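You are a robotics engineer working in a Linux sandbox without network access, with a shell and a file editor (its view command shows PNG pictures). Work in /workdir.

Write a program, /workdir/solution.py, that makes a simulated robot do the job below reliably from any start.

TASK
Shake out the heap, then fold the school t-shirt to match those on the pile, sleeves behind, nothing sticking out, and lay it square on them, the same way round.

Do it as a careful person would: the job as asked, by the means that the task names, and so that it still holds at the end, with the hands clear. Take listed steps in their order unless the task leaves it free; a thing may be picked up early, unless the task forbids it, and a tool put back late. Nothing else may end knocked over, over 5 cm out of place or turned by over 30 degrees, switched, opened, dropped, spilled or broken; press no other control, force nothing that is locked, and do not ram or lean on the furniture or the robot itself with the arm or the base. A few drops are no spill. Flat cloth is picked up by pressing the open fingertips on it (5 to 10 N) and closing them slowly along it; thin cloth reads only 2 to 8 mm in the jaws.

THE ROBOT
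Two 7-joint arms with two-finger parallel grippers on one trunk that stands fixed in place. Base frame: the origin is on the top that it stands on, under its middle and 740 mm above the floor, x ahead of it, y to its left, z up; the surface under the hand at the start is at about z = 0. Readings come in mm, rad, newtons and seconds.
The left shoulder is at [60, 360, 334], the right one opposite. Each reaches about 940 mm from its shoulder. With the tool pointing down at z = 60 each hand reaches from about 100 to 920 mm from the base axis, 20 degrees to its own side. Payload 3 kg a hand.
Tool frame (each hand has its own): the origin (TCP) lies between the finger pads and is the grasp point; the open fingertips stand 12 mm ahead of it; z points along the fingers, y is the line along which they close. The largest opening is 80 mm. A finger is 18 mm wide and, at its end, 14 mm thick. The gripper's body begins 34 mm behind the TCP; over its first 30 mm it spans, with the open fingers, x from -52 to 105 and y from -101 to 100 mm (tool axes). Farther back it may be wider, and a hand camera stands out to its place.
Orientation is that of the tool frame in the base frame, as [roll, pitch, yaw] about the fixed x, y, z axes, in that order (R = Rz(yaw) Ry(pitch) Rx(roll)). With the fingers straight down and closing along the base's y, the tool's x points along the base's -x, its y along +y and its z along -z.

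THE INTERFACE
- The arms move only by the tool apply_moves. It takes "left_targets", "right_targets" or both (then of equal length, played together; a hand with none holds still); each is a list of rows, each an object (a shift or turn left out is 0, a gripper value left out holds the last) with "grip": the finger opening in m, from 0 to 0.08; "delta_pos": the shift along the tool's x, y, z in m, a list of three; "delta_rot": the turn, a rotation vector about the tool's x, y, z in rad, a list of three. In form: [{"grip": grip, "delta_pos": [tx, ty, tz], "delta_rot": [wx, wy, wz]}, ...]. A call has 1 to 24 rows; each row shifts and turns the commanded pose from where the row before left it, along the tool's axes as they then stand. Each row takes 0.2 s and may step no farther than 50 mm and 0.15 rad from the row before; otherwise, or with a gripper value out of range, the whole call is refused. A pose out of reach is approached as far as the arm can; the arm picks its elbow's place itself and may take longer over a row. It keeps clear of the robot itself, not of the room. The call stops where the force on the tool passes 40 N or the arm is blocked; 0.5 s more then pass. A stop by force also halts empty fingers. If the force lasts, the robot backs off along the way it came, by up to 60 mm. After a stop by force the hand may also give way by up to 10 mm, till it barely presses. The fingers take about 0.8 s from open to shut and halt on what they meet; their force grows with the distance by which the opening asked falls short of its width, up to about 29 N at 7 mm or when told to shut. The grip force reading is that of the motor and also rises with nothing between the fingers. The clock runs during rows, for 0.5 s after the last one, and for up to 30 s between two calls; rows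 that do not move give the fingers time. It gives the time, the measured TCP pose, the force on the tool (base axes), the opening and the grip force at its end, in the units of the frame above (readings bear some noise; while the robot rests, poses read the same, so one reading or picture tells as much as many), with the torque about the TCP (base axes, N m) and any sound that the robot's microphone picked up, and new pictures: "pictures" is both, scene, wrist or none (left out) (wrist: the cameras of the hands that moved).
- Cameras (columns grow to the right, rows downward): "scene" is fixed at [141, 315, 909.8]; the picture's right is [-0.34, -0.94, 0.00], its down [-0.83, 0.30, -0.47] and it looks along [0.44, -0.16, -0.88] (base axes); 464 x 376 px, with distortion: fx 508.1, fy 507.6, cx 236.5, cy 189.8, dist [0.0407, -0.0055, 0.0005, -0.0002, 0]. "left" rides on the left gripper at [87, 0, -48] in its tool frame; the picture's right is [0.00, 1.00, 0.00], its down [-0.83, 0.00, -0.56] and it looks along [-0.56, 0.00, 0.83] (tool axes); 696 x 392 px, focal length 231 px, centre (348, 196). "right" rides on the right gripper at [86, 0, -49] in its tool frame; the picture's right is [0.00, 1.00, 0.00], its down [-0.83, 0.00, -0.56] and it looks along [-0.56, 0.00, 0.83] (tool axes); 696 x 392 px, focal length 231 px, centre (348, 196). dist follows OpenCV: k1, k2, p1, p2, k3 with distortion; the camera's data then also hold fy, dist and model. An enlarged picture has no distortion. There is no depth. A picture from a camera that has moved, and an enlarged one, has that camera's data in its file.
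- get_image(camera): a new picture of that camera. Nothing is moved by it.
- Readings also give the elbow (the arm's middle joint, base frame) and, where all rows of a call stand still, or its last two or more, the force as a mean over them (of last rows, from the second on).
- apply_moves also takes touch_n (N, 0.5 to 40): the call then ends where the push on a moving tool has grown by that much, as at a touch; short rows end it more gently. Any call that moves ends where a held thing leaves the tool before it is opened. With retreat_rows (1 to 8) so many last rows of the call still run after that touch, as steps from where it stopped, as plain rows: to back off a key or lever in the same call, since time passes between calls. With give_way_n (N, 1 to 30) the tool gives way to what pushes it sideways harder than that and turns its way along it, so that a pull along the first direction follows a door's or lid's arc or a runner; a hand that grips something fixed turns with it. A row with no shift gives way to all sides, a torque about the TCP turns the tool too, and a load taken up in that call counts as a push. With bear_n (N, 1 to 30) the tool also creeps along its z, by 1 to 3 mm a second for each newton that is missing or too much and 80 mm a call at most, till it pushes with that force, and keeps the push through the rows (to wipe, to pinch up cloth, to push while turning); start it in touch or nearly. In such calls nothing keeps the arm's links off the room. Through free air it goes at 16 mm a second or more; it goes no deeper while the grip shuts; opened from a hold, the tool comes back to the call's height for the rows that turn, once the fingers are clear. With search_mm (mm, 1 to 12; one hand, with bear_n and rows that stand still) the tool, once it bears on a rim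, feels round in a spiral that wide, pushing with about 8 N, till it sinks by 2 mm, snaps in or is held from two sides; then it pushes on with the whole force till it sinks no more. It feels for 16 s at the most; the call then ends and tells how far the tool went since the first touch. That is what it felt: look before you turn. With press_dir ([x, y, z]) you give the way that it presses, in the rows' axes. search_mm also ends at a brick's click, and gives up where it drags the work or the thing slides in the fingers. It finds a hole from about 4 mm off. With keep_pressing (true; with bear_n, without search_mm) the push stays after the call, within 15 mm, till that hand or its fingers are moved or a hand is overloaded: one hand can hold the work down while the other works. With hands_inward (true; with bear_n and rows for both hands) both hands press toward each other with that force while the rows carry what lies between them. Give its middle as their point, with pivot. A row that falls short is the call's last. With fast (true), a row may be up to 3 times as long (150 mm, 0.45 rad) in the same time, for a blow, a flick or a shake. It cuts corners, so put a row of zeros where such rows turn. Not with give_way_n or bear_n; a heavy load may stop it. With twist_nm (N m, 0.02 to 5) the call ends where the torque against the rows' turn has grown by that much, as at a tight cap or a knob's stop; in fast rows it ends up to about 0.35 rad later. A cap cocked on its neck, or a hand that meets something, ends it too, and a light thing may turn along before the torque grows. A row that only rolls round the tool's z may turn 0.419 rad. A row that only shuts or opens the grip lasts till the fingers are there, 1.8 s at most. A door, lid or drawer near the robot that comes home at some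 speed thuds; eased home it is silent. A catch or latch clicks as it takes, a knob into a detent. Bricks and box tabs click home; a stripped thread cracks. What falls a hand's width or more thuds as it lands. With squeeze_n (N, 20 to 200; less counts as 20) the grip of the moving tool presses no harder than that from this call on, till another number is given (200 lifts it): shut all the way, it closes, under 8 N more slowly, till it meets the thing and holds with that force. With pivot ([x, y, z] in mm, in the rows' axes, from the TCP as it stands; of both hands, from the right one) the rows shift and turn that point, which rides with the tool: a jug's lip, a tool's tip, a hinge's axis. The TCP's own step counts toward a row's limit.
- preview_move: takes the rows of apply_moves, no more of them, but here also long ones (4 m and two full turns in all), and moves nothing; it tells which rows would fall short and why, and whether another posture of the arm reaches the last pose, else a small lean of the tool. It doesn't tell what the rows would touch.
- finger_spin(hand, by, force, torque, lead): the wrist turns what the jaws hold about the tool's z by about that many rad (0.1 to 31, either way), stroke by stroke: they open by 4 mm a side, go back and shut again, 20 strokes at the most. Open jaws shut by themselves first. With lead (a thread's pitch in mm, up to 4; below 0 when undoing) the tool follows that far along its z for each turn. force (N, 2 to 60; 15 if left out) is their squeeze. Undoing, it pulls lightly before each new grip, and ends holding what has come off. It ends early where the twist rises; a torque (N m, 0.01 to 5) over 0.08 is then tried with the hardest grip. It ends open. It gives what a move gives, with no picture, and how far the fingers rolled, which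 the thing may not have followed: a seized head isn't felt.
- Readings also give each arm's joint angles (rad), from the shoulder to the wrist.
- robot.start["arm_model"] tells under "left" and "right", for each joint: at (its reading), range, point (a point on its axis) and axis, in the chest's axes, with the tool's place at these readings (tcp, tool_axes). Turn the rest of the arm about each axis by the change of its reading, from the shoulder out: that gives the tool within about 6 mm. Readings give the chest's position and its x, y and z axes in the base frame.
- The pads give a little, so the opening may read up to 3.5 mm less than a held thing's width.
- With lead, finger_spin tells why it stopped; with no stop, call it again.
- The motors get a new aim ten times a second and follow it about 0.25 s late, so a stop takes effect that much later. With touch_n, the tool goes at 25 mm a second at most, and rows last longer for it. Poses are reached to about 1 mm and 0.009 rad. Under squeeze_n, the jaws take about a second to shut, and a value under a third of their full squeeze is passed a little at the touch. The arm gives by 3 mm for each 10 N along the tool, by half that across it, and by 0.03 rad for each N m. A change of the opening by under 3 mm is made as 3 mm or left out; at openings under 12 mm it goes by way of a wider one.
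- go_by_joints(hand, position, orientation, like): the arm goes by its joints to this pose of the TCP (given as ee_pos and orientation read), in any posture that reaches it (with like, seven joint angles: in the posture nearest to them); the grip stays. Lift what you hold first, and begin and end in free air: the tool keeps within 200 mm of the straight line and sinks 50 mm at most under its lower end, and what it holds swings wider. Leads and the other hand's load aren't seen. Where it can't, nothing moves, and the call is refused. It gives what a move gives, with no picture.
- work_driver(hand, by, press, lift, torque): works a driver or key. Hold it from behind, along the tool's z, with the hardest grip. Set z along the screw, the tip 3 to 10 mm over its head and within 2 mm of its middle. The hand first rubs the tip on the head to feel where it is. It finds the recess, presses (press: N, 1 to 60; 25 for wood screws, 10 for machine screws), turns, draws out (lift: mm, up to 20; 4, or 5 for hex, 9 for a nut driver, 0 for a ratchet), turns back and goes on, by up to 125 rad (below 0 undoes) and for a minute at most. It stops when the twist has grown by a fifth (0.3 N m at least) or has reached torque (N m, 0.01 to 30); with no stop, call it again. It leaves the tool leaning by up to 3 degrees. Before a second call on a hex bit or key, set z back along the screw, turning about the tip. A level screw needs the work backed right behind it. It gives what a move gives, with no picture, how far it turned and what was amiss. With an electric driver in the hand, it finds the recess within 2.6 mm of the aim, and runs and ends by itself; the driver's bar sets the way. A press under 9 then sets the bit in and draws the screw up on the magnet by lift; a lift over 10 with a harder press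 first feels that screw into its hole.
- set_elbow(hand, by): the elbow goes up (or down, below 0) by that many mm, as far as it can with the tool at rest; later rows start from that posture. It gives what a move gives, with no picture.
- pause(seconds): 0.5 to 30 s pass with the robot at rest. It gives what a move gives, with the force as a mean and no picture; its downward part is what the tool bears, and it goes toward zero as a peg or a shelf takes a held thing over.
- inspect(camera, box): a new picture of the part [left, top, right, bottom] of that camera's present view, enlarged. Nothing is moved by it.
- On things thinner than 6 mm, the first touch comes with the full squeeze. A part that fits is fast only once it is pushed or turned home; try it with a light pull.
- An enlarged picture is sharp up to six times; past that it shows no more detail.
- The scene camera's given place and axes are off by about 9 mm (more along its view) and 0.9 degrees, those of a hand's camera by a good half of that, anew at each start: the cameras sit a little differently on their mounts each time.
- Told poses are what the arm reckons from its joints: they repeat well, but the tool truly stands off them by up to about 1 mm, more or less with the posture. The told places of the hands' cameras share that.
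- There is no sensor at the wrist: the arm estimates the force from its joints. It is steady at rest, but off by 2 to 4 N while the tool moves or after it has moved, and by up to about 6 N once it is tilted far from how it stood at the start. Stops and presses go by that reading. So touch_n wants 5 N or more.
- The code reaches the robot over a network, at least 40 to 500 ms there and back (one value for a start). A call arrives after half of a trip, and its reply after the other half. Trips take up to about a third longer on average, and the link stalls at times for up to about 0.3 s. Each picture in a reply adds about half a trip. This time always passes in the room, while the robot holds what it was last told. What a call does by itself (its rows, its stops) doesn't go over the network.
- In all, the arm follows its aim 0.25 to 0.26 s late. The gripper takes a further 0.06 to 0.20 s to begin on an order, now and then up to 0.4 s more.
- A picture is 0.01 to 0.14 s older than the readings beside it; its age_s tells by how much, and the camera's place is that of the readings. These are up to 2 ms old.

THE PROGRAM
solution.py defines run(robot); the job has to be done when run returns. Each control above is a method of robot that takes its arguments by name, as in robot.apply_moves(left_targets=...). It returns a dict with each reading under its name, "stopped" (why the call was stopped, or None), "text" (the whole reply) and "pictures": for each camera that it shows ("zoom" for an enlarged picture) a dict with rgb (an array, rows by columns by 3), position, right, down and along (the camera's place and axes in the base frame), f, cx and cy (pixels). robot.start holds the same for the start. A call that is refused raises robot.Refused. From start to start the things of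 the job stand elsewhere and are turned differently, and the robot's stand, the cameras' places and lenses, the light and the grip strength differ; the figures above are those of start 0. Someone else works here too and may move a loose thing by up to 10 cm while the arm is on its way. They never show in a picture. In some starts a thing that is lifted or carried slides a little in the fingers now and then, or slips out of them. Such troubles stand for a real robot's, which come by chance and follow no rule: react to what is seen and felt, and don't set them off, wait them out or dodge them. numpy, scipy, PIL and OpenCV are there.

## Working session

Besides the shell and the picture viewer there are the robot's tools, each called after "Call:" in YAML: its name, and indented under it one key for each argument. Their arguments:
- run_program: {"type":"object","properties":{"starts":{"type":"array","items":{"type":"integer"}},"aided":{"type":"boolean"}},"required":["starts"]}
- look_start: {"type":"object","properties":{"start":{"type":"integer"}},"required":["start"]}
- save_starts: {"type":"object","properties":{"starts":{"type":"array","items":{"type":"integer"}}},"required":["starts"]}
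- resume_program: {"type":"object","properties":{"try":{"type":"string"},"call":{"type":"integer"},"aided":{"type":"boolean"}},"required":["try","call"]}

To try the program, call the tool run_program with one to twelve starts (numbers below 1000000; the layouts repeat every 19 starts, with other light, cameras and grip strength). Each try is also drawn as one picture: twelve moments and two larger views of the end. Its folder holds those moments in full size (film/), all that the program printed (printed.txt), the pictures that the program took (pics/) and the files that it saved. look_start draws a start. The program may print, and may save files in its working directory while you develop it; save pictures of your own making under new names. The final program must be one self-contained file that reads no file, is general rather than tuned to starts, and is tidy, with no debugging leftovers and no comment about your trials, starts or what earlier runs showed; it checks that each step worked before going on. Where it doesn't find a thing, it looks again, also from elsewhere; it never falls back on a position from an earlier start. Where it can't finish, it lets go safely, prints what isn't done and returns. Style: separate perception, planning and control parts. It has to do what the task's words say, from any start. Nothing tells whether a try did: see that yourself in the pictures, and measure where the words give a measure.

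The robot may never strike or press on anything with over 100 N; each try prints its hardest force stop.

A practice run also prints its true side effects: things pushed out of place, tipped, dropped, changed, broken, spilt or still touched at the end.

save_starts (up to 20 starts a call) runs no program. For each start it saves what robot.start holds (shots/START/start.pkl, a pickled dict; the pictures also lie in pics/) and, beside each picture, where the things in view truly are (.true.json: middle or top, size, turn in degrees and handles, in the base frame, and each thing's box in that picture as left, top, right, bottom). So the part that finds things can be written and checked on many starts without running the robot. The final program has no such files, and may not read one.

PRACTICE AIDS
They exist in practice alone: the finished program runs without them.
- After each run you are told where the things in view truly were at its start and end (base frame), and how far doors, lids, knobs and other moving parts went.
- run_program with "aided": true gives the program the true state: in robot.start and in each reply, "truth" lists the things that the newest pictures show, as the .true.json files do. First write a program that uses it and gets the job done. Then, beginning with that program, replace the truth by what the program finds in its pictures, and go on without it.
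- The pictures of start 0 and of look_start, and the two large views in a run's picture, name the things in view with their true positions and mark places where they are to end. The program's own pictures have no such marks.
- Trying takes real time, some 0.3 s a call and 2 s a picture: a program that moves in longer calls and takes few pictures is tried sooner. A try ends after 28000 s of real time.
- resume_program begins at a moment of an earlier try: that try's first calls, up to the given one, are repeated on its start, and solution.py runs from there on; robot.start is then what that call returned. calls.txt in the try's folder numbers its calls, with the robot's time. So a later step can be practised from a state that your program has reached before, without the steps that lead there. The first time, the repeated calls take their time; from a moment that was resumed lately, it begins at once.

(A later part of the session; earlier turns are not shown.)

```bash
cd /workdir; cat src/g_control.py src/h_job.py
```

```text
# ------------------------------------------------------------------- control

class Hands:
    """Moves the two hands and checks what comes of it."""

    def __init__(self, robot, room):
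        self.robot, self.room, self.reading = robot, room, robot.start
        self.shut = set()
        self.mounts = dict.fromkeys(HANDS, np.zeros(6))

    def send(self, control, **arguments):
        try:
            self.reading = getattr(self.robot, control)(**arguments)
        except self.robot.Refused as refusal:
            raise Trouble(f"refused: {refusal}") from refusal
        return self.reading

    def placed(self, hand):
        turn = Rotation.from_euler("xyz", self.reading[hand + "_orientation"]).as_matrix()
        return np.array(self.reading[hand + "_ee_pos"], float), turn

    def pose(self, hand):
        return self.room.arms[hand].pose_of(*self.placed(hand))

    def poses(self):
        return {hand: self.pose(hand) for hand in HANDS}

    def width(self, hand):
        return self.reading[hand + "_grip_width"]

    def rows(self, paths, step, turn_step=0.13):
        """Rows that take the hands through their key poses together."""
        keys = {}
        for hand, path in paths.items():
            here = self.pose(hand)
            here[3] = wrap(here[3], path[0][3])
            keys[hand] = np.array([here, *path])
        gaps = np.max([np.maximum(norm(np.diff(k[:, :3], axis=0)) / step, np.abs(np.diff(k[:, 3:], axis=0)).max(-1) / turn_step)
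                       for k in keys.values()], 0)
        elapsed = np.r_[0, np.cumsum(np.maximum(gaps, 1e-6))]
        ticks = np.linspace(0, elapsed[-1], int(np.ceil(elapsed[-1])) + 1)[1:]
        moves = {}
        for hand, k in keys.items():
            arm = self.room.arms[hand]
            dense = arm.eased(np.stack([np.interp(ticks, elapsed, column) for column in k.T], -1))
            position, turn = self.placed(hand)
            turns = np.concatenate([[turn], arm.rotation(dense)])
            moves[hand] = (turns, np.diff([position, *dense[:, :3]], axis=0),
                           Rotation.from_matrix(turns[:-1].transpose(0, 2, 1) @ turns[1:]).as_rotvec())
        parts = np.ceil(np.max([norm(move[2]) for move in moves.values()], 0) / 0.145 + 1e-9).astype(int)
        return {hand: [{"delta_pos": list(shift @ start @ Rotation.from_rotvec(spin * k / n).as_matrix() / n / 1000),
                        "delta_rot": list(spin / n)}
                       for start, shift, spin, n in zip(*move, parts) for k in range(n)]
                for hand, move in moves.items()}

    def follow(self, paths, step=45.0, opening=None):
        """Go through the key poses, and check that the hands arrive."""
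        rows = self.rows(paths, step)
        for hand, width in (opening or {}).items():
            rows[hand][0]["grip"] = width / 1000
        for first in range(0, len(next(iter(rows.values()))), 24):
            reply = self.send("apply_moves", **{hand + "_targets": r[first:first + 24] for hand, r in rows.items()})
            if reply["stopped"] or "out of reach" in reply["text"]:
                break
        if any(norm(self.placed(hand)[0] - path[-1][:3]) > 12 for hand, path in paths.items()):
            raise Trouble(reply["stopped"] or "a hand fell short of its way")

    def could_follow(self, paths, step):
        """Whether the robot itself finds the way in reach."""
        rows = self.rows(paths, step)
        try:
            return "fall short" not in self.robot.preview_move(**{hand + "_targets": r[:24] for hand, r in rows.items()})["text"]
        except self.robot.Refused:
            return False

    def straighten(self):
        """Bring an empty arm whose elbow has wandered back into its upright plane."""
        for hand, arm in self.room.arms.items():
            off = np.abs(self.reading[hand + "_joint angles"] - arm.joints(self.pose(hand)))
            if off[2] > 0.9 or off[4] > 1.2:
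                with contextlib.suppress(Trouble):
                    if self.pose(hand)[2] < CRUISE:
                        self.follow({hand: [at_height(self.pose(hand), CRUISE + 10)]})
                    here = arm.eased(self.pose(hand))
                    self.send("go_by_joints", hand=hand, position=list(here[:3]), like=list(arm.joints(here)),
                              orientation=list(Rotation.from_matrix(arm.rotation(here)).as_euler("xyz")))

    def travel(self, goal, opening=None):
        """Take the empty hands to their poses; a hand without one is parked."""
        goal = {hand: goal.get(hand, self.room.parked(hand)) for hand in HANDS}
        for attempt in range(3):
            self.straighten()
            try:
                return self.follow(self.room.route(self.poses(), goal, wary=attempt > 0), opening=opening)
            except Trouble:
                if attempt == 2:
                    raise
                if attempt == 1:
                    self.part()

    def part(self):
        """Swing each empty hand a little to its own side, out of the other's way."""
        for hand, arm in self.room.arms.items():
            here = self.pose(hand)
            aside = 0.3 * np.sign(arm.shoulder[1])
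            key = pose(arm.at(arm.azimuth(here) + aside, min(arm.radius(here), 480), 0), max(here[2], CRUISE), here[3] + aside)
            with contextlib.suppress(Trouble):
                self.follow({hand: [at_height(here, key[2]), key]})

    def scoop(self, action, tilt):
        """Press the open fingertips on the cloth and draw the outer one in to the inner one.

        The tilt lets the outer finger reach the table while the inner one stands on thick cloth.
        """
        inwards = {hand: unit(heading(keys[2] - keys[1])) for hand, keys in action.items()}
        self.follow({hand: [self.room.arms[hand].tipped(shifted(keys[1], up=up), tilt * inwards[hand]) for up in (25, 6)]
                     for hand, keys in action.items()})
        rows = {}
        for hand, keys in action.items():
            opening = opening_for(keys) / 1000
            shift = [0, np.sign(inwards[hand] @ self.placed(hand)[1][:2, 1]) * opening / 8, 0]
            closing = [{"grip": opening * share, "delta_pos": shift} for share in (0.75, 0.5, 0.25, 0)]
            rows[hand + "_targets"] = [{"grip": opening}] * 3 + closing + [{"grip": 0.0, "delta_pos": [1e-5, 0, 0]}] * 2
        self.shut |= set(action)
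        self.send("apply_moves", bear_n=6.5, **rows)

    def pinch(self, action, tilt=0.0, least=0.8):
        """Take hold of the cloth; a hand that has too little of it tries once more, a little farther in."""
        self.travel({hand: keys[0] for hand, keys in action.items()}, {hand: opening_for(keys) for hand, keys in action.items()})
        self.scoop(action, tilt)
        again = {hand: keys + 0.4 * (keys[2] - keys[1]) for hand, keys in action.items() if self.width(hand) <= least}
        if again:
            self.follow({hand: [shifted(self.pose(hand), up=8)] for hand in again})
            self.let_go(again, max(map(opening_for, again.values())))
            self.scoop(again, tilt)
        self.check_hold(action)

    def holds(self, hand):
        return 0.8 < self.width(hand) < 25

    def check_hold(self, hands):
        if not all(map(self.holds, hands)):
            raise Trouble("no cloth between the fingers")

    def carry(self, paths, step=45.0):
        self.follow(paths, step)
        self.check_hold(paths)

    def shake(self, hands, stroke, times=2):
        """Flick the held shirt to and fro along a vector."""
        rows = {}
        for hand in hands:
            local = np.asarray(stroke) @ self.placed(hand)[1] / 1000
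            rows[hand + "_targets"] = [{"delta_pos": list(local * way)} for way in (1, -1) * times + (0, 0)]
        self.send("apply_moves", fast=True, **rows)
        self.check_hold(hands)

    def stretch(self, most):
        """Draw the hands apart till the cloth is taut between them; gives their distance."""
        span = self.placed("left")[0] - self.placed("right")[0]
        count = int(np.clip(np.ceil((most - norm(span)) / 40), 1, 24))
        step = span / norm(span) * max(most - norm(span), 2) / 2000 / count
        self.send("apply_moves", touch_n=5, **{
            hand + "_targets": [{"delta_pos": list(side * step @ self.placed(hand)[1])}] * count
            for hand, side in zip(HANDS, (1, -1))})
        self.check_hold(HANDS)
        return norm(self.placed("left")[0] - self.placed("right")[0])

    def open(self, hands, opening):
        self.send("apply_moves", **{hand + "_targets": [{"grip": opening / 1000}] for hand in hands})
        self.shut -= set(hands)

    def let_go(self, hands, opening=36.0):
        """Open the fingers and lift them clear."""
        self.open(hands, opening)
        poses = {hand: self.pose(hand) for hand in hands}
        low = {hand: [shifted(here, up=25), risen(here)] for hand, here in poses.items() if here[2] < CRUISE - 45}
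        if low:
            self.follow(low, 30)

    def set_down(self):
        """After a mishap, lower whatever is still held and let go of it."""
        poses = {hand: self.pose(hand) for hand in self.shut}
        if any(map(self.holds, poses)):
            floors = {hand: 45 + PILE_TOP * (self.room.pile.distance(here[:2]) < 110) for hand, here in poses.items()}
            with contextlib.suppress(Trouble):
                self.follow({hand: [at_height(here, min(here[2], floors[hand]))] for hand, here in poses.items()})
        self.let_go(HANDS, 50)

    def picture(self, hand):
        return corrected(self.robot.get_image(camera=hand)["pictures"][hand], self.mounts[hand])

    def close_up(self, hand, picture, points, z, margin=25.0):
        """An enlarged picture of the part of a view that holds these points."""
        corners = np.concatenate([points + margin * unit(k * np.pi / 2) for k in range(4)])
        column, row, _ = project(picture, corners, z)
        rows, columns = picture["rgb"].shape[:2]
        box = np.clip([column.min(), row.min(), column.max(), row.max()], 0, [columns, rows] * 2)
        return corrected(self.robot.inspect(camera=hand, box=[int(v) for v in box])["pictures"]["zoom"], self.mounts[hand])


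# ------------------------------------------------------------------- the job

TIME_ALLOWED = 520.0    # seconds after which nothing is begun anew
SOFT_EDGE = 10.0        # a folded shirt is this much larger than it looks from above


class Job:
    """Looks before every step, and takes the step that the shirt's state calls for."""

    def __init__(self, robot):
        self.room = Room({hand: Arm(robot.start, hand) for hand in HANDS})
        self.hands = Hands(robot, self.room)
        self.where = None       # the middle of the shirt, as last seen or laid
        self.place = None       # where the hem is to lie for folding
        self.size = None        # length and width of the shirts on the pile
        self.folding = None     # the shirt, while it is being folded
        self.on_pile = False    # whether the shirt may lie on the pile
        self.steps, self.mishaps = [], 0
        self.dice = np.random.default_rng(0)

    def time_left(self):
        return self.hands.reading["time"] < TIME_ALLOWED

    def survey(self):
        """Find the table, the pile and the heap."""
        room, pictures = self.room, []
        for azimuth in (-0.35, 0.45):
            self.hands.travel({hand: arm.at(azimuth * np.sign(arm.shoulder[1]), 360, 540, 0.5)
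                               for hand, arm in room.arms.items()}, dict.fromkeys(HANDS, 80))
            pictures += [self.hands.picture(hand) for hand in HANDS]
        table = find_table(pictures)
        if table is None:
            raise Trouble("the table is not to be seen")
        plan = Map(Frame(np.zeros(2), 0.0), 1000, 3)
        views = [find_patches(picture, plan, 40, lambda points: table.distance(points) < 350) for picture in pictures]
        piles = [box for box in map(find_pile, views) if box]
        if not piles:
            raise Trouble("the pile is not to be seen")
        room.pile = min(piles, key=lambda box: box.size.prod())
        heaps = [p for view in views for p in view if p.whole and room.pile.distance(p.centre) > 60 and p.area > 15000]
        if not heaps:
            raise Trouble("the heap is not to be seen")
        heap = min(heaps, key=lambda patch: max(table.distance(patch.centre), 0) + patch.area / 1000)
        self.where = heap.centre
        known = table.frame.local([*table.corners(), *(heap.centre + 100 * unit(table.frame.angle + np.arange(4) * np.pi / 2))])
        room.table = Box.between(table.frame, known.min(0), known.max(0))

    def view(self, point, height):
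        """Look down on a point; gives the hand that looks, and its picture."""
        hand, key = plan_look(self.room, point, height, self.eyes())
        self.hands.travel({hand: key}, dict.fromkeys(HANDS, 80))
        return hand, self.hands.picture(hand)

    def eyes(self):
        """The hands, first the one on the pile's side, whose camera does the measuring."""
        return sorted(HANDS, key=lambda hand: self.room.arms[hand].radius(self.room.pile.frame.origin))

    def calibrate(self):
        """Find out how the measuring camera sits, by looking at the print on the pile from several sides."""
        hand, point, sightings = self.eyes()[0], self.room.pile.frame.origin, []
        for key in plan_sightings(self.room, hand, point):
            with contextlib.suppress(Trouble):
                self.hands.travel({hand: key})
                picture = self.hands.picture(hand)
                for patch in find_patches(picture, Map(Frame(point, 0.0), 200), PILE_TOP)[:1]:
                    disc = patch.marks()[0]
                    if len(disc) > 1200:
                        sightings.append((picture, disc.mean(0)))
        if len(sightings) > 2:
            self.hands.mounts[hand] = fit_mount(sightings)

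    def look_at_pile(self, z):
        """A close top view of the pile and of whatever touches it."""
        point = self.room.pile.frame.origin
        for attempt in range(3):
            hand, picture = self.view(point, 440 + 50 * attempt)
            patches = find_patches(picture, Map(Frame(point, 0.0), 450, 2), z)
            if patches:
                patch = min(patches, key=lambda patch: norm(patch.centre - point))
                close = self.hands.close_up(hand, picture, patch.ring, z, 80)
                patches = find_patches(close, Map(Frame(patch.centre, 0.0), 300), z)
            if patches:
                return min(patches, key=lambda patch: norm(patch.centre - point))
        raise Trouble("the pile is not to be seen")

    def measure_pile(self):
        """Find out exactly where the pile is now."""
        pile = find_packet(self.look_at_pile(PILE_TOP - 5))
        if pile is None:
            raise Trouble("the pile is covered")
        moved = norm(pile.box.frame.origin - self.room.pile.frame.origin) > 25
        self.room.pile, self.size = pile.box, pile.box.size + SOFT_EDGE
        if moved or self.place is None:
            self.place = folding_place(self.room, self.size)

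    def look(self, z=6.0):
        """A close top view of the shirt."""
        room = self.room

        def allowed(points):
            return ~hidden_by(room.pile, picture, points, z) & (room.table.distance(points) < 120)

        for attempt in range(5):
            hand, picture = self.view(self.where, 440 + 30 * attempt)
            pile = find_pile(find_patches(picture, Map(room.pile.frame, 330, 2), PILE_TOP - 5))
            if pile and attempt == 0 and hand == self.eyes()[0] and norm(pile.frame.origin - room.pile.frame.origin) > 35:
                self.measure_pile()
                continue
            patches = find_patches(picture, Map(Frame(self.where, 0.0), 900, 3), z, allowed)
            if not patches:
                self.where = SWEET_SPOT + 150 * unit(attempt * 2.1)
                continue
            off, self.where = norm(patches[0].centre - self.where), patches[0].centre
            if off < 110 and patches[0].whole or attempt > 2:
                close = self.hands.close_up(hand, picture, patches[0].ring, z)
                patches = find_patches(close, Map(Frame(self.where, 0.0), 380), z, allowed)
                if patches:
                    return patches[0]
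        raise Trouble("the shirt is not to be seen")

    @contextlib.contextmanager
    def guarded(self):
        """If a step goes wrong, say so and let go, ready to look again."""
        try:
            yield
        except Trouble as trouble:
            print("Looking again:", trouble)
            self.mishaps += 1
            self.hands.set_down()

    # Opening the shirt out

    def ends_to_take(self, patch):
        """Grips at the outermost points of the cloth; the more shakes have failed, the more by chance."""
        points = np.r_[patch.ring[find_tips(patch)], patch.ring[::40]]
        merit = norm(points - patch.centre) + self.dice.uniform(0, min(40 * self.steps.count("shake"), 150), len(points))
        return [(edge_grip(point, inward(patch, point)), -1) for point in points[np.argsort(-merit)][:12]]

    def shake_out(self, choices):
        """Lift the shirt by one point, shake it out and trail it down on the table.

        Each choice is a grip and the side on which it is to end; the first in reach is taken.
        """
        plan = next(filter(None, (plan_trail(self.room, grip, toward) for grip, toward in choices)), None)
        if plan is None:
            raise Trouble("the shirt lies out of reach")
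        (hand, keys), = plan[1].items()
        self.steps.append("shake")
        self.hands.pinch(plan[1])
        self.hands.carry({hand: keys[3:5]})
        self.hands.shake([hand], [0, 0, -110], 3)
        self.hands.carry({hand: keys[5:6]})
        self.hands.carry({hand: keys[6:7]})
        self.where = (keys[5, :2] + keys[6, :2]) / 2
        self.hands.let_go([hand])

    def lay(self, ways, frame):
        self.hands.carry({hand: keys[-5:-4] for hand, keys in ways.items()})
        self.hands.carry({hand: keys[-4:-1] for hand, keys in ways.items()})
        self.where = frame.world([-180, 0])
        self.hands.let_go(HANDS)

    def spread(self, action, frame, drop):
        """Hang the shirt from two points, pull it taut and lay it out."""
        self.hands.pinch(action)
        self.hands.carry({hand: keys[3:7] for hand, keys in action.items()})
        width = self.hands.stretch(570) - 28
        self.lay(plan_lay(self.room, self.hands.poses(), frame, width, drop), frame)

    def lay_flat(self, action, frame):
        """Hang the shirt from its hem and lay it out."""
        self.hands.pinch(action)
        self.hands.carry({hand: keys[3:7] for hand, keys in action.items()})
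        self.lay(action, frame)

    def open_out(self, patch, shirt):
        """Take the best step that brings the shirt nearer to lying flat and face down."""
        room, face = self.room, shirt.face() if shirt else 0

        def by_points(points, orders, angle, drop):
            grips = [edge_grip(point, inward(patch, point)) for point in points]
            return plan_spread(room, [grips[::order] for order in orders], angle, drop)

        sleeves, ends = find_sleeves(patch), farthest_pair(patch)
        if shirt:
            sleeves = shirt.hem.world([shirt.sleeve(side) for side in SIDES])
        choices = [("hem", shirt and face <= 0 and (self.steps[-1:] != ["hem"] or shirt.is_flat(0)),
                    lambda: plan_by_hem(room, shirt, self.place), self.lay_flat),
                   ("sleeves", sleeves is not None, lambda: by_points(sleeves, (face,) if face else SIDES, np.pi, DROP_SLEEVES), self.spread),
                   ("ends", not shirt and norm(ends[0] - ends[1]) > 435 and self.steps[-1:] != ["ends"],
                    lambda: by_points(ends, SIDES, 0.0, DROP_ENDS), self.spread)]
        for name, suits, planner, step in choices:
            if suits and self.steps and self.steps[-2:] != [name] * 2 and (plan := planner()):
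                self.steps.append(name)
                return step(*plan[1:])
        crosswise = [(edge_grip(point, inward(patch, point)), -side * face) for point, side in zip(sleeves, SIDES)] if face else []
        return self.shake_out(crosswise + self.ends_to_take(patch))

    # Folding

    def turn_over(self, plan):
        """Carry the cloth over a fold, let go and stroke the edge down."""
        if plan is None:
            raise Trouble("no room for the fold")
        self.hands.pinch(plan[1])
        self.hands.carry({hand: keys[3:-2] for hand, keys in plan[1].items()})
        self.hands.open(HANDS, 30)
        self.hands.follow({hand: keys[-2:] for hand, keys in plan[1].items()}, 25)

    def fold_line(self, shirt, side):
        """How far from the shirt's axis a side is to be folded; the second fold makes up for the first."""
        half, other = self.size[1] / 2 - 3, shirt.edge(-side)
        if other.max() < half + 40:
            half += np.clip((half - np.median(other)) / 2, -8, 8)
        return half

    def can_fold(self, shirt):
        return (all(plan_side_fold(self.room, shirt, side, self.fold_line(shirt, side)) for side in SIDES)
                and plan_lift(self.room, shirt, self.size))

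    def fold(self, patch):
        """Make the next fold: a side onto the back or, after both, the last one onto the pile."""
        half, seen = self.size[1] / 2, Shirt(patch, self.folding.hem, self.folding.width)
        open_sides = [side for side in SIDES if np.median(seen.edge(side)) > half + 35]
        fit = seen.length > FLAT_LENGTH and self.steps[-7:] != ["fold"] * 7
        shirt = realign(patch, seen, open_sides) if fit else seen
        if not fit or any(np.abs(shirt.edge(side) - half).max() > 30 for side in SIDES if side not in open_sides):
            self.folding = None
            return self.open_out(patch, find_shirt(patch))
        self.folding = shirt
        self.steps.append("fold")
        if not open_sides:
            return self.stack(shirt)
        side = max(open_sides, key=lambda side: shirt.edge(side).max())
        return self.turn_over(plan_side_fold(self.room, shirt, side, self.fold_line(shirt, side)))

    # Laying it on the pile

    def stack(self, strip):
        """Hang the strip from its shoulders and double it down onto the pile."""
        self.measure_pile()
        plan = plan_lift(self.room, strip, self.size)
        if plan is None:
            raise Trouble("no way to lift the shirt onto the pile")
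        _, action, drop = plan
        self.hands.pinch(action, tilt=0.08, least=2.8)
        self.hands.carry({hand: keys[3:6] for hand, keys in action.items()}, 38)
        self.on_pile = True
        self.hands.carry({hand: keys[6:] for hand, keys in action.items()}, 30)
        self.hands.send("pause", seconds=1.5)
        ways = plan_fold_down(self.room, self.hands.poses(), strip.length, drop, self.size)
        way = next((way for way in ways if self.hands.could_follow(way, 32)), None)
        if way is None:
            self.hands.carry({hand: [*keys[5:2:-1], shifted(keys[2], up=10)] for hand, keys in action.items()}, 30)
            self.on_pile = False
            raise Trouble("the arms can't reach down onto the pile")
        self.hands.carry({hand: keys[:-2] for hand, keys in way.items()}, 32)
        self.hands.open(HANDS, 30)
        self.hands.follow({hand: keys[-2:] for hand, keys in way.items()}, 25)
        self.steps.append("stack")

    def faults(self):
        """What is amiss with the shirt on the pile."""
        if self.steps[-1] != "stack":
            return ["the shirt is not folded"]
        top = find_packet(self.look_at_pile(PILE_TOP + 12))
        return top.faults(self.size) if top else ["the shirt is not folded"]

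    def take_off(self):
        """Lift a shirt that has come to lie badly off the pile, to begin anew."""
        pile = self.room.pile.frame
        self.folding = None
        for spot in ((60, 35), (0, -30), (-55, 30)):
            with self.guarded():
                self.shake_out([(Grip(pile.world(spot), pile.angle + np.pi, leeway=1.5, height=PILE_TOP + TOUCH + 12), -1)])
                break
        self.on_pile = False
        self.measure_pile()

    def step(self):
        """Look at the shirt on the table and take one step."""
        patch = self.look(10 if self.folding else 6)
        shirt = None if self.folding else find_shirt(patch)
        if self.steps and shirt and shirt.face() < 0 and shirt.is_flat(7 * self.steps.count("hem")) and self.can_fold(shirt):
            self.folding = shirt
            self.steps.append("flat")
        if self.folding:
            self.fold(patch)
        else:
            self.open_out(patch, shirt)

    def work(self):
        self.survey()
        self.calibrate()
        self.measure_pile()
        while self.mishaps < 15 and (self.time_left() or self.folding):
            with self.guarded():
                if not self.on_pile:
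                    self.step()
                    continue
                faults = self.faults()
                if not (faults and self.time_left()):
                    return faults
                print("Beginning anew:", ", ".join(faults))
                self.take_off()
        return ["the shirt is not folded and on the pile"]


def run(robot):
    job = Job(robot)
    try:
        faults = job.work()
    except Trouble as trouble:
        faults = [str(trouble)]
    with contextlib.suppress(Trouble):
        job.hands.set_down()
        job.hands.travel({})
    print("Not done: " + ", ".join(faults) if faults else "Done: the shirt lies folded on the pile.")
```

```bash
cd /workdir; cat dev/hooks.py dev/trace.py; cat exp/e40.py; cat tmp/src_048/f_fold.py; ls runs | tail -30
```

```text
# dev hooks
import builtins, pickle, time, traceback, os
np.set_printoptions(precision=1, suppress=True, linewidth=200)
T0=time.time()
def log(*a):
    with open('log.txt','a') as f: builtins.print(*a,file=f)
class Spy:
    def __init__(s,robot): s.r=robot; s.start=robot.start; s.Refused=robot.Refused; s.n=0; s.truth={}; s.note(robot.start)
    def note(s,r):
        for t in r.get('truth') or []:
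            k=t['name']
            if k.startswith('folded'): k+=' top' if t['centre'][2]>30 else ' low'
            s.truth['shirt' if 'own_corners' in t else k]=t
    def __getattr__(s,name):
        def f(**kw):
            r=getattr(s.r,name)(**kw); s.n+=1; s.note(r)
            if name=='preview_move': log('   ',r['text'][:300].replace('\n','|')); return r
            if name not in('get_image','inspect'):
                hs=[h for h in HANDS if h+'_targets' in kw or kw.get('hand')==h]
                log(f"#{s.n} {name[:5]} {[k for k in kw if 'targets' not in k and k not in('position','orientation','like')] or ''} t={r['time']:.0f}/{time.time()-T0:.0f}",*[f"{h[0]}:{np.round(r[h+'_ee_pos']).astype(int)} F{np.round(r[h+'_wrist_force']).astype(int)} w{r[h+'_grip_width']} q{np.round(r[h+'_joint angles'],1) if abs(r[h+'_joint angles'][2])>0.9 or 'approach' in r['text'] else ''}" for h in hs],(r['stopped'] or '')[:150],*[l[:200] for l in r['text'].split('\n') if 'approach' in l])
            return r
        return f
def keep(name,patch,spy,**more):
    pickle.dump(dict(origin=patch.plan.frame.origin,half=patch.plan.half,step=patch.plan.step,rgb=np.clip(patch.rgb,0,255).astype('u1'),mask=np.packbits(patch.mask),truth=dict(spy.truth),call=spy.n,**more),open(name+'.pkl','wb'))
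def resumed(robot,k=16):
    if 'arm_model' not in robot.start:
        st=pickle.load(open(f'/workdir/shots/{k}/start.pkl','rb'))
        for key in ('arm_model','chest axes','chest position'): robot.start[key]=st[key]
    return Spy(robot)
def shirt(spy):
    t=spy.truth.get('shirt')
    if t: log('   shirt',t['own_corners'],'neck',t['neck'],'open',t['lies_open'],'top',t['top_z'],'c',t['centre'],[(k[-3:],v['centre'][:2],v.get('turn')) for k,v in spy.truth.items() if k.startswith('folded')])
def snap(name,picture,centre,half,z,step=1.0):
    rgb,_=Map(Frame(np.array(centre,float),0.0),half,step).draw(picture,z); cv2.imwrite(name+'.png',np.clip(rgb,0,255).astype('u1')[::-1,::-1,::-1])
def variant():
    k=0
    while True:
        try: os.mkdir(f'/workdir/tmp/var{k}'); log('VARIANT',k); return k
        except FileExistsError: k+=1
def job_from(spy,folder,view):
    d=pickle.load(open(f'/workdir/runs/{folder}/{view}.pkl','rb')); r=d['room']; job=Job(spy)
    job.room.table=Box(Frame(r[0],r[1]),r[2]); job.room.pile=Box(Frame(r[3],r[4]),r[5]); job.size=r[5]+SOFT_EDGE; job.steps=list(d['steps'])
    n=d['rgb'].shape[0]; p=Patch(Map(Frame(d['origin'],0.0),d['half'],d['step']),d['rgb'].astype('f4'),np.unpackbits(d['mask'])[:n*n].reshape(n,n).astype(bool),True)
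    job.where=p.centre; job.place=Frame(np.array([570.,0]),0.); spy.truth.update(d['truth']); job.hands.mounts.update(d.get('mounts',{})); return job,p
def local_truth(spy,frame,tag):
    t=spy.truth['shirt']; P=np.array(t['own_corners']+[t['neck'],t['centre']],float)
    log('  ',tag,*[f"{n}{np.round(np.r_[frame.local(q[:2]),q[2]]).astype(int)}" for n,q in zip(('H0','H1','S2','S3','N','C'),P)],'top',t['top_z'])
_run=run
def run(robot):
    spy=Spy(robot) if 'arm_model' in robot.start else resumed(robot); count=[0]; depth=[0]
    global print
    def print(*a): builtins.print(*a); log('PRINT',*a)
    def wrap_look(name):
        old=getattr(Job,name)
        def f(self,*a):
            p=old(self,*a); k=count[0]; count[0]+=1
            keep(f'v{k:02d}',p,spy,steps=list(self.steps),kind=name,mounts=self.hands.mounts,room=(self.room.table.frame.origin,self.room.table.frame.angle,self.room.table.size,self.room.pile.frame.origin,self.room.pile.frame.angle,self.room.pile.size))
            name=='look_at_pile' and 'shirt' in spy.truth and self.on_pile and local_truth(spy,self.room.pile.frame,'ONPILE')
            log(f'LOOK v{k:02d} {name}{a} call {spy.n} t={self.hands.reading["time"]:.0f} after {self.steps[-1:]} area {p.area:.0f}'); shirt(spy)
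            try:
                s=find_shirt(p); q=find_packet(p)
                if s: log(f'   SHIRT hem {s.hem.origin} {s.hem.angle:.2f} w {s.width:.0f} L {s.length:.0f} face {s.face()} flat {s.is_flat(0)} corners {[round(norm(s.corner(q)-[0,q*s.width/2])) for q in SIDES]} neck {s.neck():.0f} sleeves {s.sleeve(1)} {s.sleeve(-1)}')
                if q: log(f'   PACKET {q.box.frame.origin} {np.degrees(q.box.frame.angle):.1f} {q.box.size} excess {q.excess:.0f} disc {q.disc} fill {p.area/q.box.size.prod():.2f}',self.size is not None and q.faults(self.size))
            except Exception: log(traceback.format_exc())
            return p
        setattr(Job,name,f)
    wrap_look('look'); wrap_look('look_at_pile')
    def wrap_fn(name,show):
        old=globals()[name]
        def f(*a,**k):
            t=time.time(); depth[0]+=1
            try: r=old(*a,**k)
            finally: depth[0]-=1
            if not depth[0]: log(f'   {name} {time.time()-t:.1f}s',r and show(r))
            return r
        globals()[name]=f
    wrap_fn('folding_place',lambda q:(q.origin,round(q.angle,2))); wrap_fn('plan_fold_down',len); wrap_fn('plan_lift',lambda r:(round(r[0]),{h:k[2] for h,k in r[1].items()},r[2]))
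    wrap_fn('plan_side_fold',lambda r:(round(r[0]),{h:k[2] for h,k in r[1].items()})); wrap_fn('plan_spread',lambda r:(r[2].origin,round(r[2].angle,2))); wrap_fn('realign',lambda r:(r.hem.origin,round(r.hem.angle,2),round(r.length),r.reach(1,np.arange(20,400,40)),r.reach(-1,np.arange(20,400,40))))
    for nm in ('lay_flat','spread'):
        def mk(old,nm):
            def f(self,a,fr,*m): log('   STEP',self.steps[-1],fr.origin,round(fr.angle,2),{h:np.round(self.room.arms[h].eased(k[2]),2) for h,k in a.items()}); return old(self,a,fr,*m)
            return f
        setattr(Job,nm,mk(getattr(Job,nm),nm))
    old_cf=Hands.could_follow
    def cf(self,paths,step): r=old_cf(self,paths,step); log('   PREVIEW',r,{h:np.round(k[1],2).tolist() for h,k in paths.items()}); return r
    Hands.could_follow=cf
    old_line=Job.fold_line
    def fl(self,s,side): r=old_line(self,s,side); log('   LINE',side,r,'edges',s.edge(1),s.edge(-1)); return r
    Job.fold_line=fl
    try: (globals().get('main') or _run)(spy)
    except Exception: log(traceback.format_exc())
    log('END')
def main(spy):
    global TIME_ALLOWED
    TIME_ALLOWED=330
    _run(spy)


# The shirt is folded face down, hem away from the robot: first each side onto the back,
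# then the collar end onto the hem, which turns the front up.

HEM_GRIP = 20.0         # how far from the hem the shirt is taken at its corners
SWEEP = 42.0            # how far the opened fingers stroke on over a turned edge, to lay it down


def plan_by_hem(room, shirt, place):
    """Hang the shirt from the corners of its hem and lay it out."""
    grips = [edge_grip(shirt.hem.world(shirt.corner(side)), shirt.hem.angle + np.pi + side * np.pi / 4, depth=30, leeway=np.pi / 4)
             for side in SIDES]
    for back, shift in ((0, 0), (10, 0), (10, 20), (10, -20), (25, 0)):
        frame = Frame(place.world([-HEM_GRIP - back, shift]), place.angle)
        plan = plan_hang(room, grips, frame, norm(grips[0].point - grips[1].point), DROP_HEM)
        if plan:
            return plan[0] - back, plan[1], frame
    return None


def arc(key, end, rise, sweep, roundness=1.0):
    """Key poses that carry an edge over a fold, set it down at the end point and stroke on over it."""
    t = np.linspace(0, 1, 9)[1:, None]
    share = roundness * (1 - np.cos(np.pi * t)) / 2 + (1 - roundness) * t
    keys = key + np.r_[end - key[:3], 0, 0] * share + np.sin(np.pi * t) * [0, 0, rise, 0, 0]
    swept = keys[-1] + np.r_[sweep * unit(heading(end - key[:3])), 12, 0, 0]
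    return [*keys, swept, risen(swept)]


def plan_side_fold(room, shirt, side, line):
    """Fold one side onto the back, by a point near the hem and by the sleeve.

    The line gives the fold's distance from the shirt's axis at these two points.
    """
    hem, corner, sleeve = shirt.hem, shirt.corner(side), shirt.sleeve(side)
    back = HEM_GRIP - min(corner[0], 0)
    sleeve = [sleeve[0] + 8, side * shirt.reach(side, -sleeve[0] - 8)]
    choices = [[(0.0, side_grip(hem, (-back, side * max(shirt.reach(side, back + 6), abs(corner[1]))), side, depth=24, leeway=0.5, opening=36))],
               [(0.2 * (depth - 26), side_grip(hem, sleeve, side, depth=depth, leeway=1.0, opening=40))
                for depth in np.arange(26, max(abs(sleeve[1]) - 170, 27), 18)]]
    ways = [[], []]
    for way, grips, fold, sweep in zip(ways, choices, line, (0.6 * SWEEP, SWEEP)):
        for extra, grip in grips:
            back, out = hem.local(grip.point)
            end = np.r_[hem.world([back, 2 * side * fold - out]), 25]
            way += [(cost / 2 + extra, keys + arc(keys[2], end, 0.4 * norm(end[:2] - grip.point), sweep)) for cost, keys in grip.starts()]
    return best_plan(room.choose(dict(zip(hands, ways)), 15) for hands in (HANDS, HANDS[::-1]))


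def plan_half_fold(room, strip, wanted):
    """Turn the collar end of the strip over onto the hem end, so that the packet has the wanted length.

    Where the hands would come too near the table's rim, they first drag the strip toward them.
    """
    hem, plans = strip.hem, []
    fold = wanted + 6 - strip.length
    for drag, sweep in sorted(itertools.product((0, 20, 40, 60, 85), (SWEEP, 25, 10)), key=lambda c: c[0] - 2 * c[1]):
        ways = []
        for side in SIDES:
            across = side * np.clip(strip.reach(side, strip.length - 55) - 14, 68, 88)
            back = max(strip.end(across), 4 - strip.length) + 28
            start, end = hem.world([[back - drag, across], [2 * fold - back - drag, across]])
            ways.append([])
            for cost, keys in Grip(hem.world([back, across]), hem.angle, leeway=0.27, opening=42, height=TOUCH + 3).starts():
                dragged = pose(start, 30, keys[2][3])
                way = np.array(keys + [dragged] + arc(dragged, np.r_[end, 36], 0.42 * norm(end - start), sweep, 0.6))
                for first, last in ((0, 0), (0, -0.2), (-0.1, -0.2)):
                    leans = np.interp(np.arange(len(way)), [3, 9], [first, last])
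                    ways[-1].append((cost + drag / 20 + (SWEEP - sweep) / 4 - 5 * last, np.c_[way[:, :4], leans]))
        plans.append(room.choose(dict(zip(HANDS, ways)), 10))
        if sum(map(bool, plans)) > 2:
            break
    return best_plan(plans)


def folding_place(room):
    """The frame for the hem of the flat shirt that leaves the hands most room for all folds."""
    def shirt_at(hem, ahead):
        return Shirt(None, Frame(hem.world([ahead, 0]), hem.angle), FLAT_WIDTH)

    planners = [lambda hem: plan_by_hem(room, shirt_at(hem, 0), hem),
                lambda hem: plan_side_fold(room, shirt_at(hem, 0), -1, (90, 90)),
                lambda hem: plan_side_fold(room, shirt_at(hem, 0), 1, (90, 90)),
                lambda hem: plan_half_fold(room, shirt_at(hem, -15), 220)]
    pinches = [("left", (0, 135)), ("right", (0, -135)), ("left", (-400, 78)), ("right", (-400, -78))]
    rated = []
    for hem in places(room, FLAT_SHIRT[::25], around(0.0, 0.3), pinches, count=50):
        merits = [plan[0] for plan in itertools.takewhile(bool, (planner(hem) for planner in planners))]
        if len(merits) == len(planners):
            rated.append((min(merits) + 0.1 * sum(merits) - 10 * abs(hem.angle) + min(room.free(hem.world(FLAT_SHIRT)).min(), 20) / 2, hem))
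        if len(rated) == 10:
            break
    if not rated:
        raise Trouble("no room on the table to lay the shirt out")
    return best_plan(rated)[1]


# The way of a carried packet's grips: the share of the way to the pile, how far back they swing, and their height.
CARRY_WAY = [(0, 8, 70), (0, 50, 140), (0, 90, 200), (0.1, 85, 238), (0.5, 85, 240), (1, 100, 235),
             (1, 100, 195), (1, 62, 172), (1, 27, 135), (1, 6, 100), (1, 0, 76)]
CARRY_LEANS = [(0, 0), (-0.25, 0), (-0.25, 0.2), (-0.45, 0), (-0.45, 0.25), (-0.6, 0.4)]


def plan_carry(room, packet):
    """Ways to take the packet by both sides near its open end, so that the fold hangs down, and lay it on the pile; best first.

    The hands only fit beside each other if they close on a slant. The one that scoops away
    from the fold shortens the cloth on its side, and makes up for that when it lays it down.
    Over the pile they lean apart, to make room for the arms.
    """
    start, goal, plans = packet.frame, room.pile.frame, []
    turn = wrap(goal.angle - start.angle)
    for slant, swing, leans in itertools.product((0.85, -0.85, 1.05, -1.05), (0.95, 0.72), CARRY_LEANS):
        options = {}
        for hand, side, lean in zip(HANDS, SIDES, leans):
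            forward = np.sign(side * slant)
            hold = packet.size / 2 * [1, side] + [6 * forward - 62, -22 * side]
            grip = Grip(start.world(hold), start.angle - side * np.pi / 2 + slant, leeway=0, opening=54, height=TOUCH + 8)
            options[hand] = []
            for _, keys in grip.starts():
                for share, back, z in CARRY_WAY:
                    frame = Frame(start.origin + share * (goal.origin - start.origin), start.angle + share * turn)
                    back = swing * back + share * (14 if forward > 0 else -4)
                    keys.append(pose(frame.world(hold - [back, 0]), z + 12 * share * abs(lean), keys[2][3] + share * turn, lean * min(2 * share, 1)))
                options[hand].append((25 * abs(slant) + 35 * abs(lean) - 25 * swing, keys + [risen(keys[-1])]))
        plans.append(room.choose(options, 5, give=60))
    return [action for _, action in sorted(filter(None, plans), key=lambda plan: -plan[0])]
044_start6
045_start12
046_start12
047_start12
048_start0
048_start12
048_start14
048_start15
048_start16
048_start17
048_start18
048_start2
048_start4
048_start5
048_start6
048_start8
049_start8
050_start8
051_start0
051_start10
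051_start12
051_start14
051_start16
051_start17
051_start2
051_start3
051_start4
051_start5
051_start6
051_start8
```

```bash
cd /workdir; cat dev/rows.py dev/pm.py tmp/last.py tmp/fin.py tmp/t4.py tmp/t15.py dev/vlib.py 2>/dev/null; ls dev tmp | head -120
```

```text
exec(open('/workdir/dev/vlib.py').read())
run,scale,n=sys.argv[1],float(sys.argv[2]),int(sys.argv[3]); ims=[]
for k in sys.argv[4:]:
    k,_,first=k.partition(':'); row=[]
    for f in sorted(glob.glob(f'/workdir/runs/{run}_start{k}/v*.pkl')):
        p=getv(f)
        if int(p.name[-2:])<int(first or 2) or (p.d.get('kind')!='look' and p.d['steps'][-1:]!=['stack']): continue
        im=drawv(p,1.35) if p.d.get('kind')=='look' else show(p.rgb*1.35)
        im=im[100:-100,70:-70] if im.shape[0]>700 else im[20:-20]
        im=np.ascontiguousarray(im); cv2.putText(im,p.name[4:]+' '+(p.d['steps'] or [''])[-1][:5],(5,48),0,1.7,(0,0,0),8); cv2.putText(im,p.name[4:]+' '+(p.d['steps'] or [''])[-1][:5],(5,48),0,1.7,(255,255,255),3); row.append(im)
    row+=[row[0]*0]*(-len(row)%n); ims+=row
sheet(ims,n,scale)
import sys,cv2,glob,numpy as np
cols,w=int(sys.argv[1]),int(sys.argv[2]); ims=[]
for pat in sys.argv[3:]:
    for f in sorted(glob.glob('/workdir/runs/'+pat)):
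        im=cv2.imread(f); h=int(w*0.62); s=min(w/im.shape[1],h/im.shape[0]); im=cv2.resize(im,None,fx=s,fy=s,interpolation=cv2.INTER_AREA)
        c=np.zeros((h,w,3),'u1'); c[:im.shape[0],:im.shape[1]]=im[:h,:w]; cv2.putText(c,f.split('/')[3][:3]+' '+f.split('/')[-1][:-4],(4,16),0,0.5,(0,255,255),1); ims.append(c)
ims+=[ims[0]*0]*(-len(ims)%cols)
cv2.imwrite('/workdir/tmp/m.png',np.vstack([np.hstack(ims[i:i+cols]) for i in range(0,len(ims),cols)]))
exec(open('/workdir/dev/vlib.py').read())
ims=[]
for pat in sys.argv[3:]:
  for f in sorted(glob.glob(f'/workdir/runs/{pat}.pkl')):
    p=getv(f); im=show(p.rgb*1.2); n=im.shape[0]//2; r=p.d['room']; B=Box(Frame(r[3],r[4]),np.array([229,189.]))
    cv2.polylines(im,[px(p.plan,B.corners())],True,(0,0,255),1)
    im=np.ascontiguousarray(im[n-165:n+165,n-150:n+150]); cv2.putText(im,p.name,(4,16),0,0.55,(0,0,0),2); ims.append(im)
sheet(ims,int(sys.argv[1]),float(sys.argv[2]))
exec(open('/workdir/dev/vlib.py').read())
import sys
for pat in sys.argv[1:]:
  for f in sorted(glob.glob(f'/workdir/runs/{pat}/v*.pkl')):
    d=pickle.load(open(f,'rb'))
    if d['kind']!='look_at_pile' or d['steps'][-1:]!=['stack'] or 'shirt' not in d['truth']: continue
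    t=d['truth']; s=t['shirt']; P=t.get('folded school t-shirt top'); F=Frame(np.array(P['centre'][:2]),np.radians(P['yaw']+90))
    C=F.local(np.array(s['corners'])[:,:2]); sides=np.diff(C[[0,1,2]],axis=0); L=norm(sides); k=np.abs(sides[:,0]).argmax()
    print(f[14:-4],'size %.0f x %.0f'%(L[k],L[1-k]),'mid',C.mean(0).round(),'ang %.0f'%np.degrees(wrap(heading(sides[k]),0,np.pi)),'top',s['top_z'],'open',s['lies_open'],'neck',F.local(s['neck'][:2]).round(),s['neck'][2],'own',F.local(np.array(s['own_corners'])[:,:2]).round().tolist(),'pile err',F.local(d['room'][3]).round(),round(np.degrees(d['room'][4]-F.angle),1))
exec(open('/workdir/dev/vlib.py').read())
import re,sys
def getroom(k):
    return roomof(getv(sorted(glob.glob(f'/workdir/runs/0*_start{k}/v01.pkl'))[-1]),k%19)
if __name__=='__main__':
  for k in map(int,sys.argv[1:]) if sys.argv[1:] else (0,2,3,4,5,6,7,8,9,10,12,13,14,15,16,17,18):
    try: room=getroom(k)
    except Exception as e: print(k,'noroom'); continue
    t=time.time(); size=np.array([224,188.])
    try: P=folding_place(room,size)
    except Trouble as e: print(k,e); continue
    out=f"{k} rim {room.table.corners()[:,0].max():.0f} pile {room.pile.frame.origin} {room.pile.frame.angle:.2f} place {P.origin} {P.angle:.2f} free {room.free(P.world(FLAT_SHIRT)).min():.0f} t{time.time()-t:.1f}"
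    S=Shirt(None,P,314)
    sf=[plan_side_fold(room,S,s,90) for s in SIDES]; hf=plan_lift(room,S,size); dp=plan_by_hem(room,S,P)
    out+=f" folds {[x and round(x[0]) for x in sf+[hf,dp]]}"
    print(out.replace('array','').replace('np.float64',''),flush=True)
exec(open('/workdir/tmp/t4.py').read().split("if __name__")[0])
import inspect
size=np.array([224,188.])
src=open('/workdir/src/d_arm.py').read(); body=src[src.index('    def slack(self'):src.index('    def gap(self')].replace('return np.min(gaps, 0)','return np.array(gaps)').replace('def slack','def parts')
exec('class X:\n'+body); Room.parts=X.parts
NAMES=['reach','trunk','footL','footR','table','rim','things','pileBody','pileTips']
WHY=[]
old=Room.choose
def ch(self,options,*a,**k):
    r=old(self,options,*a,**k); w={}; D={}
    for h,o in options.items():
        s,d=self.path_slack(h,np.array([x[1] for x in o])); i=s.argmax(); p=self.parts(h,d[i]); j=np.unravel_index(p.argmin(),p.shape)
        w[h[0]]=(round(s[i]),NAMES[j[0]] if s[i]!=-50 else 'tip/jump',round(j[1]/3,1)); D[h]=d[s>0]
    if len(D)==2 and all(len(d) for d in D.values()): w['gap']=round(self.gap(D['left'][:60,None],D['right'][None,:60],18).min(-1).max())
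    WHY.append(w); return r
Room.choose=ch
def why(f,*a):
    WHY.clear(); r=f(*a); return (r and round(r[0])),list(WHY)
if __name__=='__main__':
  room=getroom(int(sys.argv[1]))
  for s in sys.argv[2:]:
    x,y,a=map(float,s.split(',')); hem=Frame(np.array([x,y]),a); S=Shirt(None,hem,314); S2=Shirt(None,Frame(hem.world([-15,0]),hem.angle),314)
    print(s); print('  R',why(plan_side_fold,room,S,-1,94)); print('  L',why(plan_side_fold,room,S,1,94)); print('  lift',why(plan_lift,room,S2,size)); print('  hem',why(plan_by_hem,room,S,hem)[0])
exec(open('/workdir/dev/util.py').read()); exec(source())
def getv(f):
    d=pickle.load(open(f,'rb')); n=d['rgb'].shape[0]
    p=Patch(Map(Frame(d['origin'],0.0),d['half'],d['step']),d['rgb'].astype('f4'),np.unpackbits(d['mask'])[:n*n].reshape(n,n).astype(bool),True)
    p.d=d; p.C=np.array(d['truth']['shirt']['own_corners'],float) if 'shirt' in d.get('truth',{}) else None; p.name=f.split('runs/')[-1].replace('_start','_').replace('.pkl',''); return p
def drawv(p,gain=1.4,crop=(60,60)):
    im=show(p.rgb*gain)
    if p.C is not None:
        for k,c in enumerate(p.C):
            q=px(p.plan,c[:2]); cv2.circle(im,tuple(map(int,q)),5,(0,0,255),-1); cv2.putText(im,['H0','H1','S2','S3'][k],(int(q[0])+8,int(q[1])),0,0.7,(0,255,255),2)
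    return im
def trim(im,p,a=(110,60),text=''):
    im=np.ascontiguousarray(im[a[0]:-a[0],a[1]:-a[1]]); cv2.putText(im,p.name+' '+text,(5,22),0,0.75,(255,255,255),2); return im
def roomof(p,k=16):
    st=pickle.load(open(f'/workdir/shots/{k}/start.pkl','rb')); room=Room({h:Arm(st,h) for h in HANDS}); r=p.d['room']
    room.table=Box(Frame(r[0],r[1]),r[2]); room.pile=Box(Frame(r[3],r[4]),r[5]); return room
dev:
collect.py
fake.py
hooks.py
pm.py
rows.py
seq.py
trace.py
util.py
views.py
vlib.py

tmp:
ed.py
fin.py
last.py
m.png
m1.png
m2.png
m3.png
m_left.png
m_right.png
o1
o2
p1.py
p2.py
p3.py
p4.py
p5.py
piles.pkl
src_038
src_039
src_046
src_048
src_051
src_old1
t.py
t10.py
t11.py
t12.py
t13.py
t14.py
t15.py
t16.py
t17.py
t2.py
t3.py
t4.py
t5.py
t6.py
t7.py
t8.py
t9.py
top.txt
v1.py
var0
var1
var10
var11
var2
var3
var4
var5
var6
var7
var8
var9
```

View /workdir/start0/pics/000_scene.png

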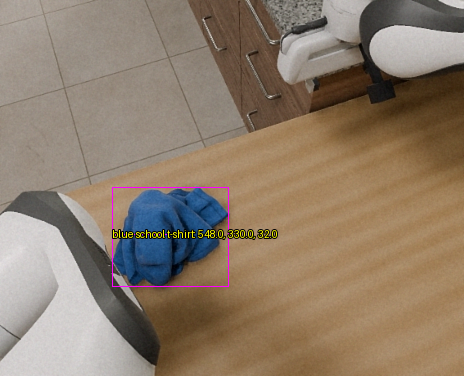

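```bash
cd /workdir; python3 tmp/fin.py '051*' '048*' '049*' '050*'; python3 dev/rows.py 051 0.3 8 2 5 8 12; cat shots/0/*.true.json | head -c 3500; ls shots/0 shots/0/pics
```

```text
051_start12/v09 size 177 x 196 mid [ -2. -13.] ang -1 top 91.0 open 0.26 neck [114.  17.] 59.0 own [[93.0, 10.0], [60.0, -103.0], [-20.0, -39.0], [-42.0, 73.0]] pile err [-1.  2.] -0.4
051_start2/v13 size 173 x 151 mid [-9. -3.] ang -1 top 101.0 open 0.24 neck [83. -2.] 66.0 own [[88.0, 23.0], [82.0, -51.0], [-46.0, -60.0], [-12.0, 47.0]] pile err [-4.  3.] 0.1
051_start3/v09 size 190 x 127 mid [15. 12.] ang 1 top 120.0 open 0.22 neck [50. 54.] 97.0 own [[106.0, 73.0], [112.0, -52.0], [33.0, -97.0], [-56.0, 59.0]] pile err [-1. -0.] -0.3
051_start5/v10 size 184 x 141 mid [17.  4.] ang 1 top 103.0 open 0.22 neck [109. -12.] 64.0 own [[124.0, 32.0], [88.0, -25.0], [-19.0, -87.0], [14.0, -17.0]] pile err [1. 2.] 0.6
051_start8/v15 size 168 x 152 mid [  8. -18.] ang -5 top 100.0 open 0.23 neck [92. -4.] 72.0 own [[91.0, -10.0], [97.0, -59.0], [-15.0, -66.0], [-28.0, 58.0]] pile err [-2. -1.] -0.2
048_start0/v16 size 180 x 161 mid [-10.  -6.] ang -11 top 106.0 open 0.23 neck [43.  7.] 56.0 own [[81.0, -11.0], [23.0, -51.0], [-35.0, -98.0], [-18.0, 50.0]] pile err [-3.  2.] -0.6
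048_start12/v15 size 167 x 155 mid [-9.  8.] ang -19 top 114.0 open 0.23 neck [77. 21.] 55.0 own [[87.0, 40.0], [45.0, -42.0], [18.0, -33.0], [-26.0, 76.0]] pile err [-2.  2.] -0.4
048_start16/v13 size 182 x 144 mid [ 6. -5.] ang 13 top 109.0 open 0.23 neck [ 86. -13.] 52.0 own [[97.0, 35.0], [55.0, -35.0], [17.0, -88.0], [-4.0, -12.0]] pile err [-1.  0.] -0.2
shots/0:
pics
start.pkl

shots/0/pics:
000_left.json
000_left.png
000_left.true.json
000_right.json
000_right.png
000_right.true.json
000_scene.json
000_scene.png
000_scene.true.jsoncat: 'shots/0/*.true.json': No such file or directory
```

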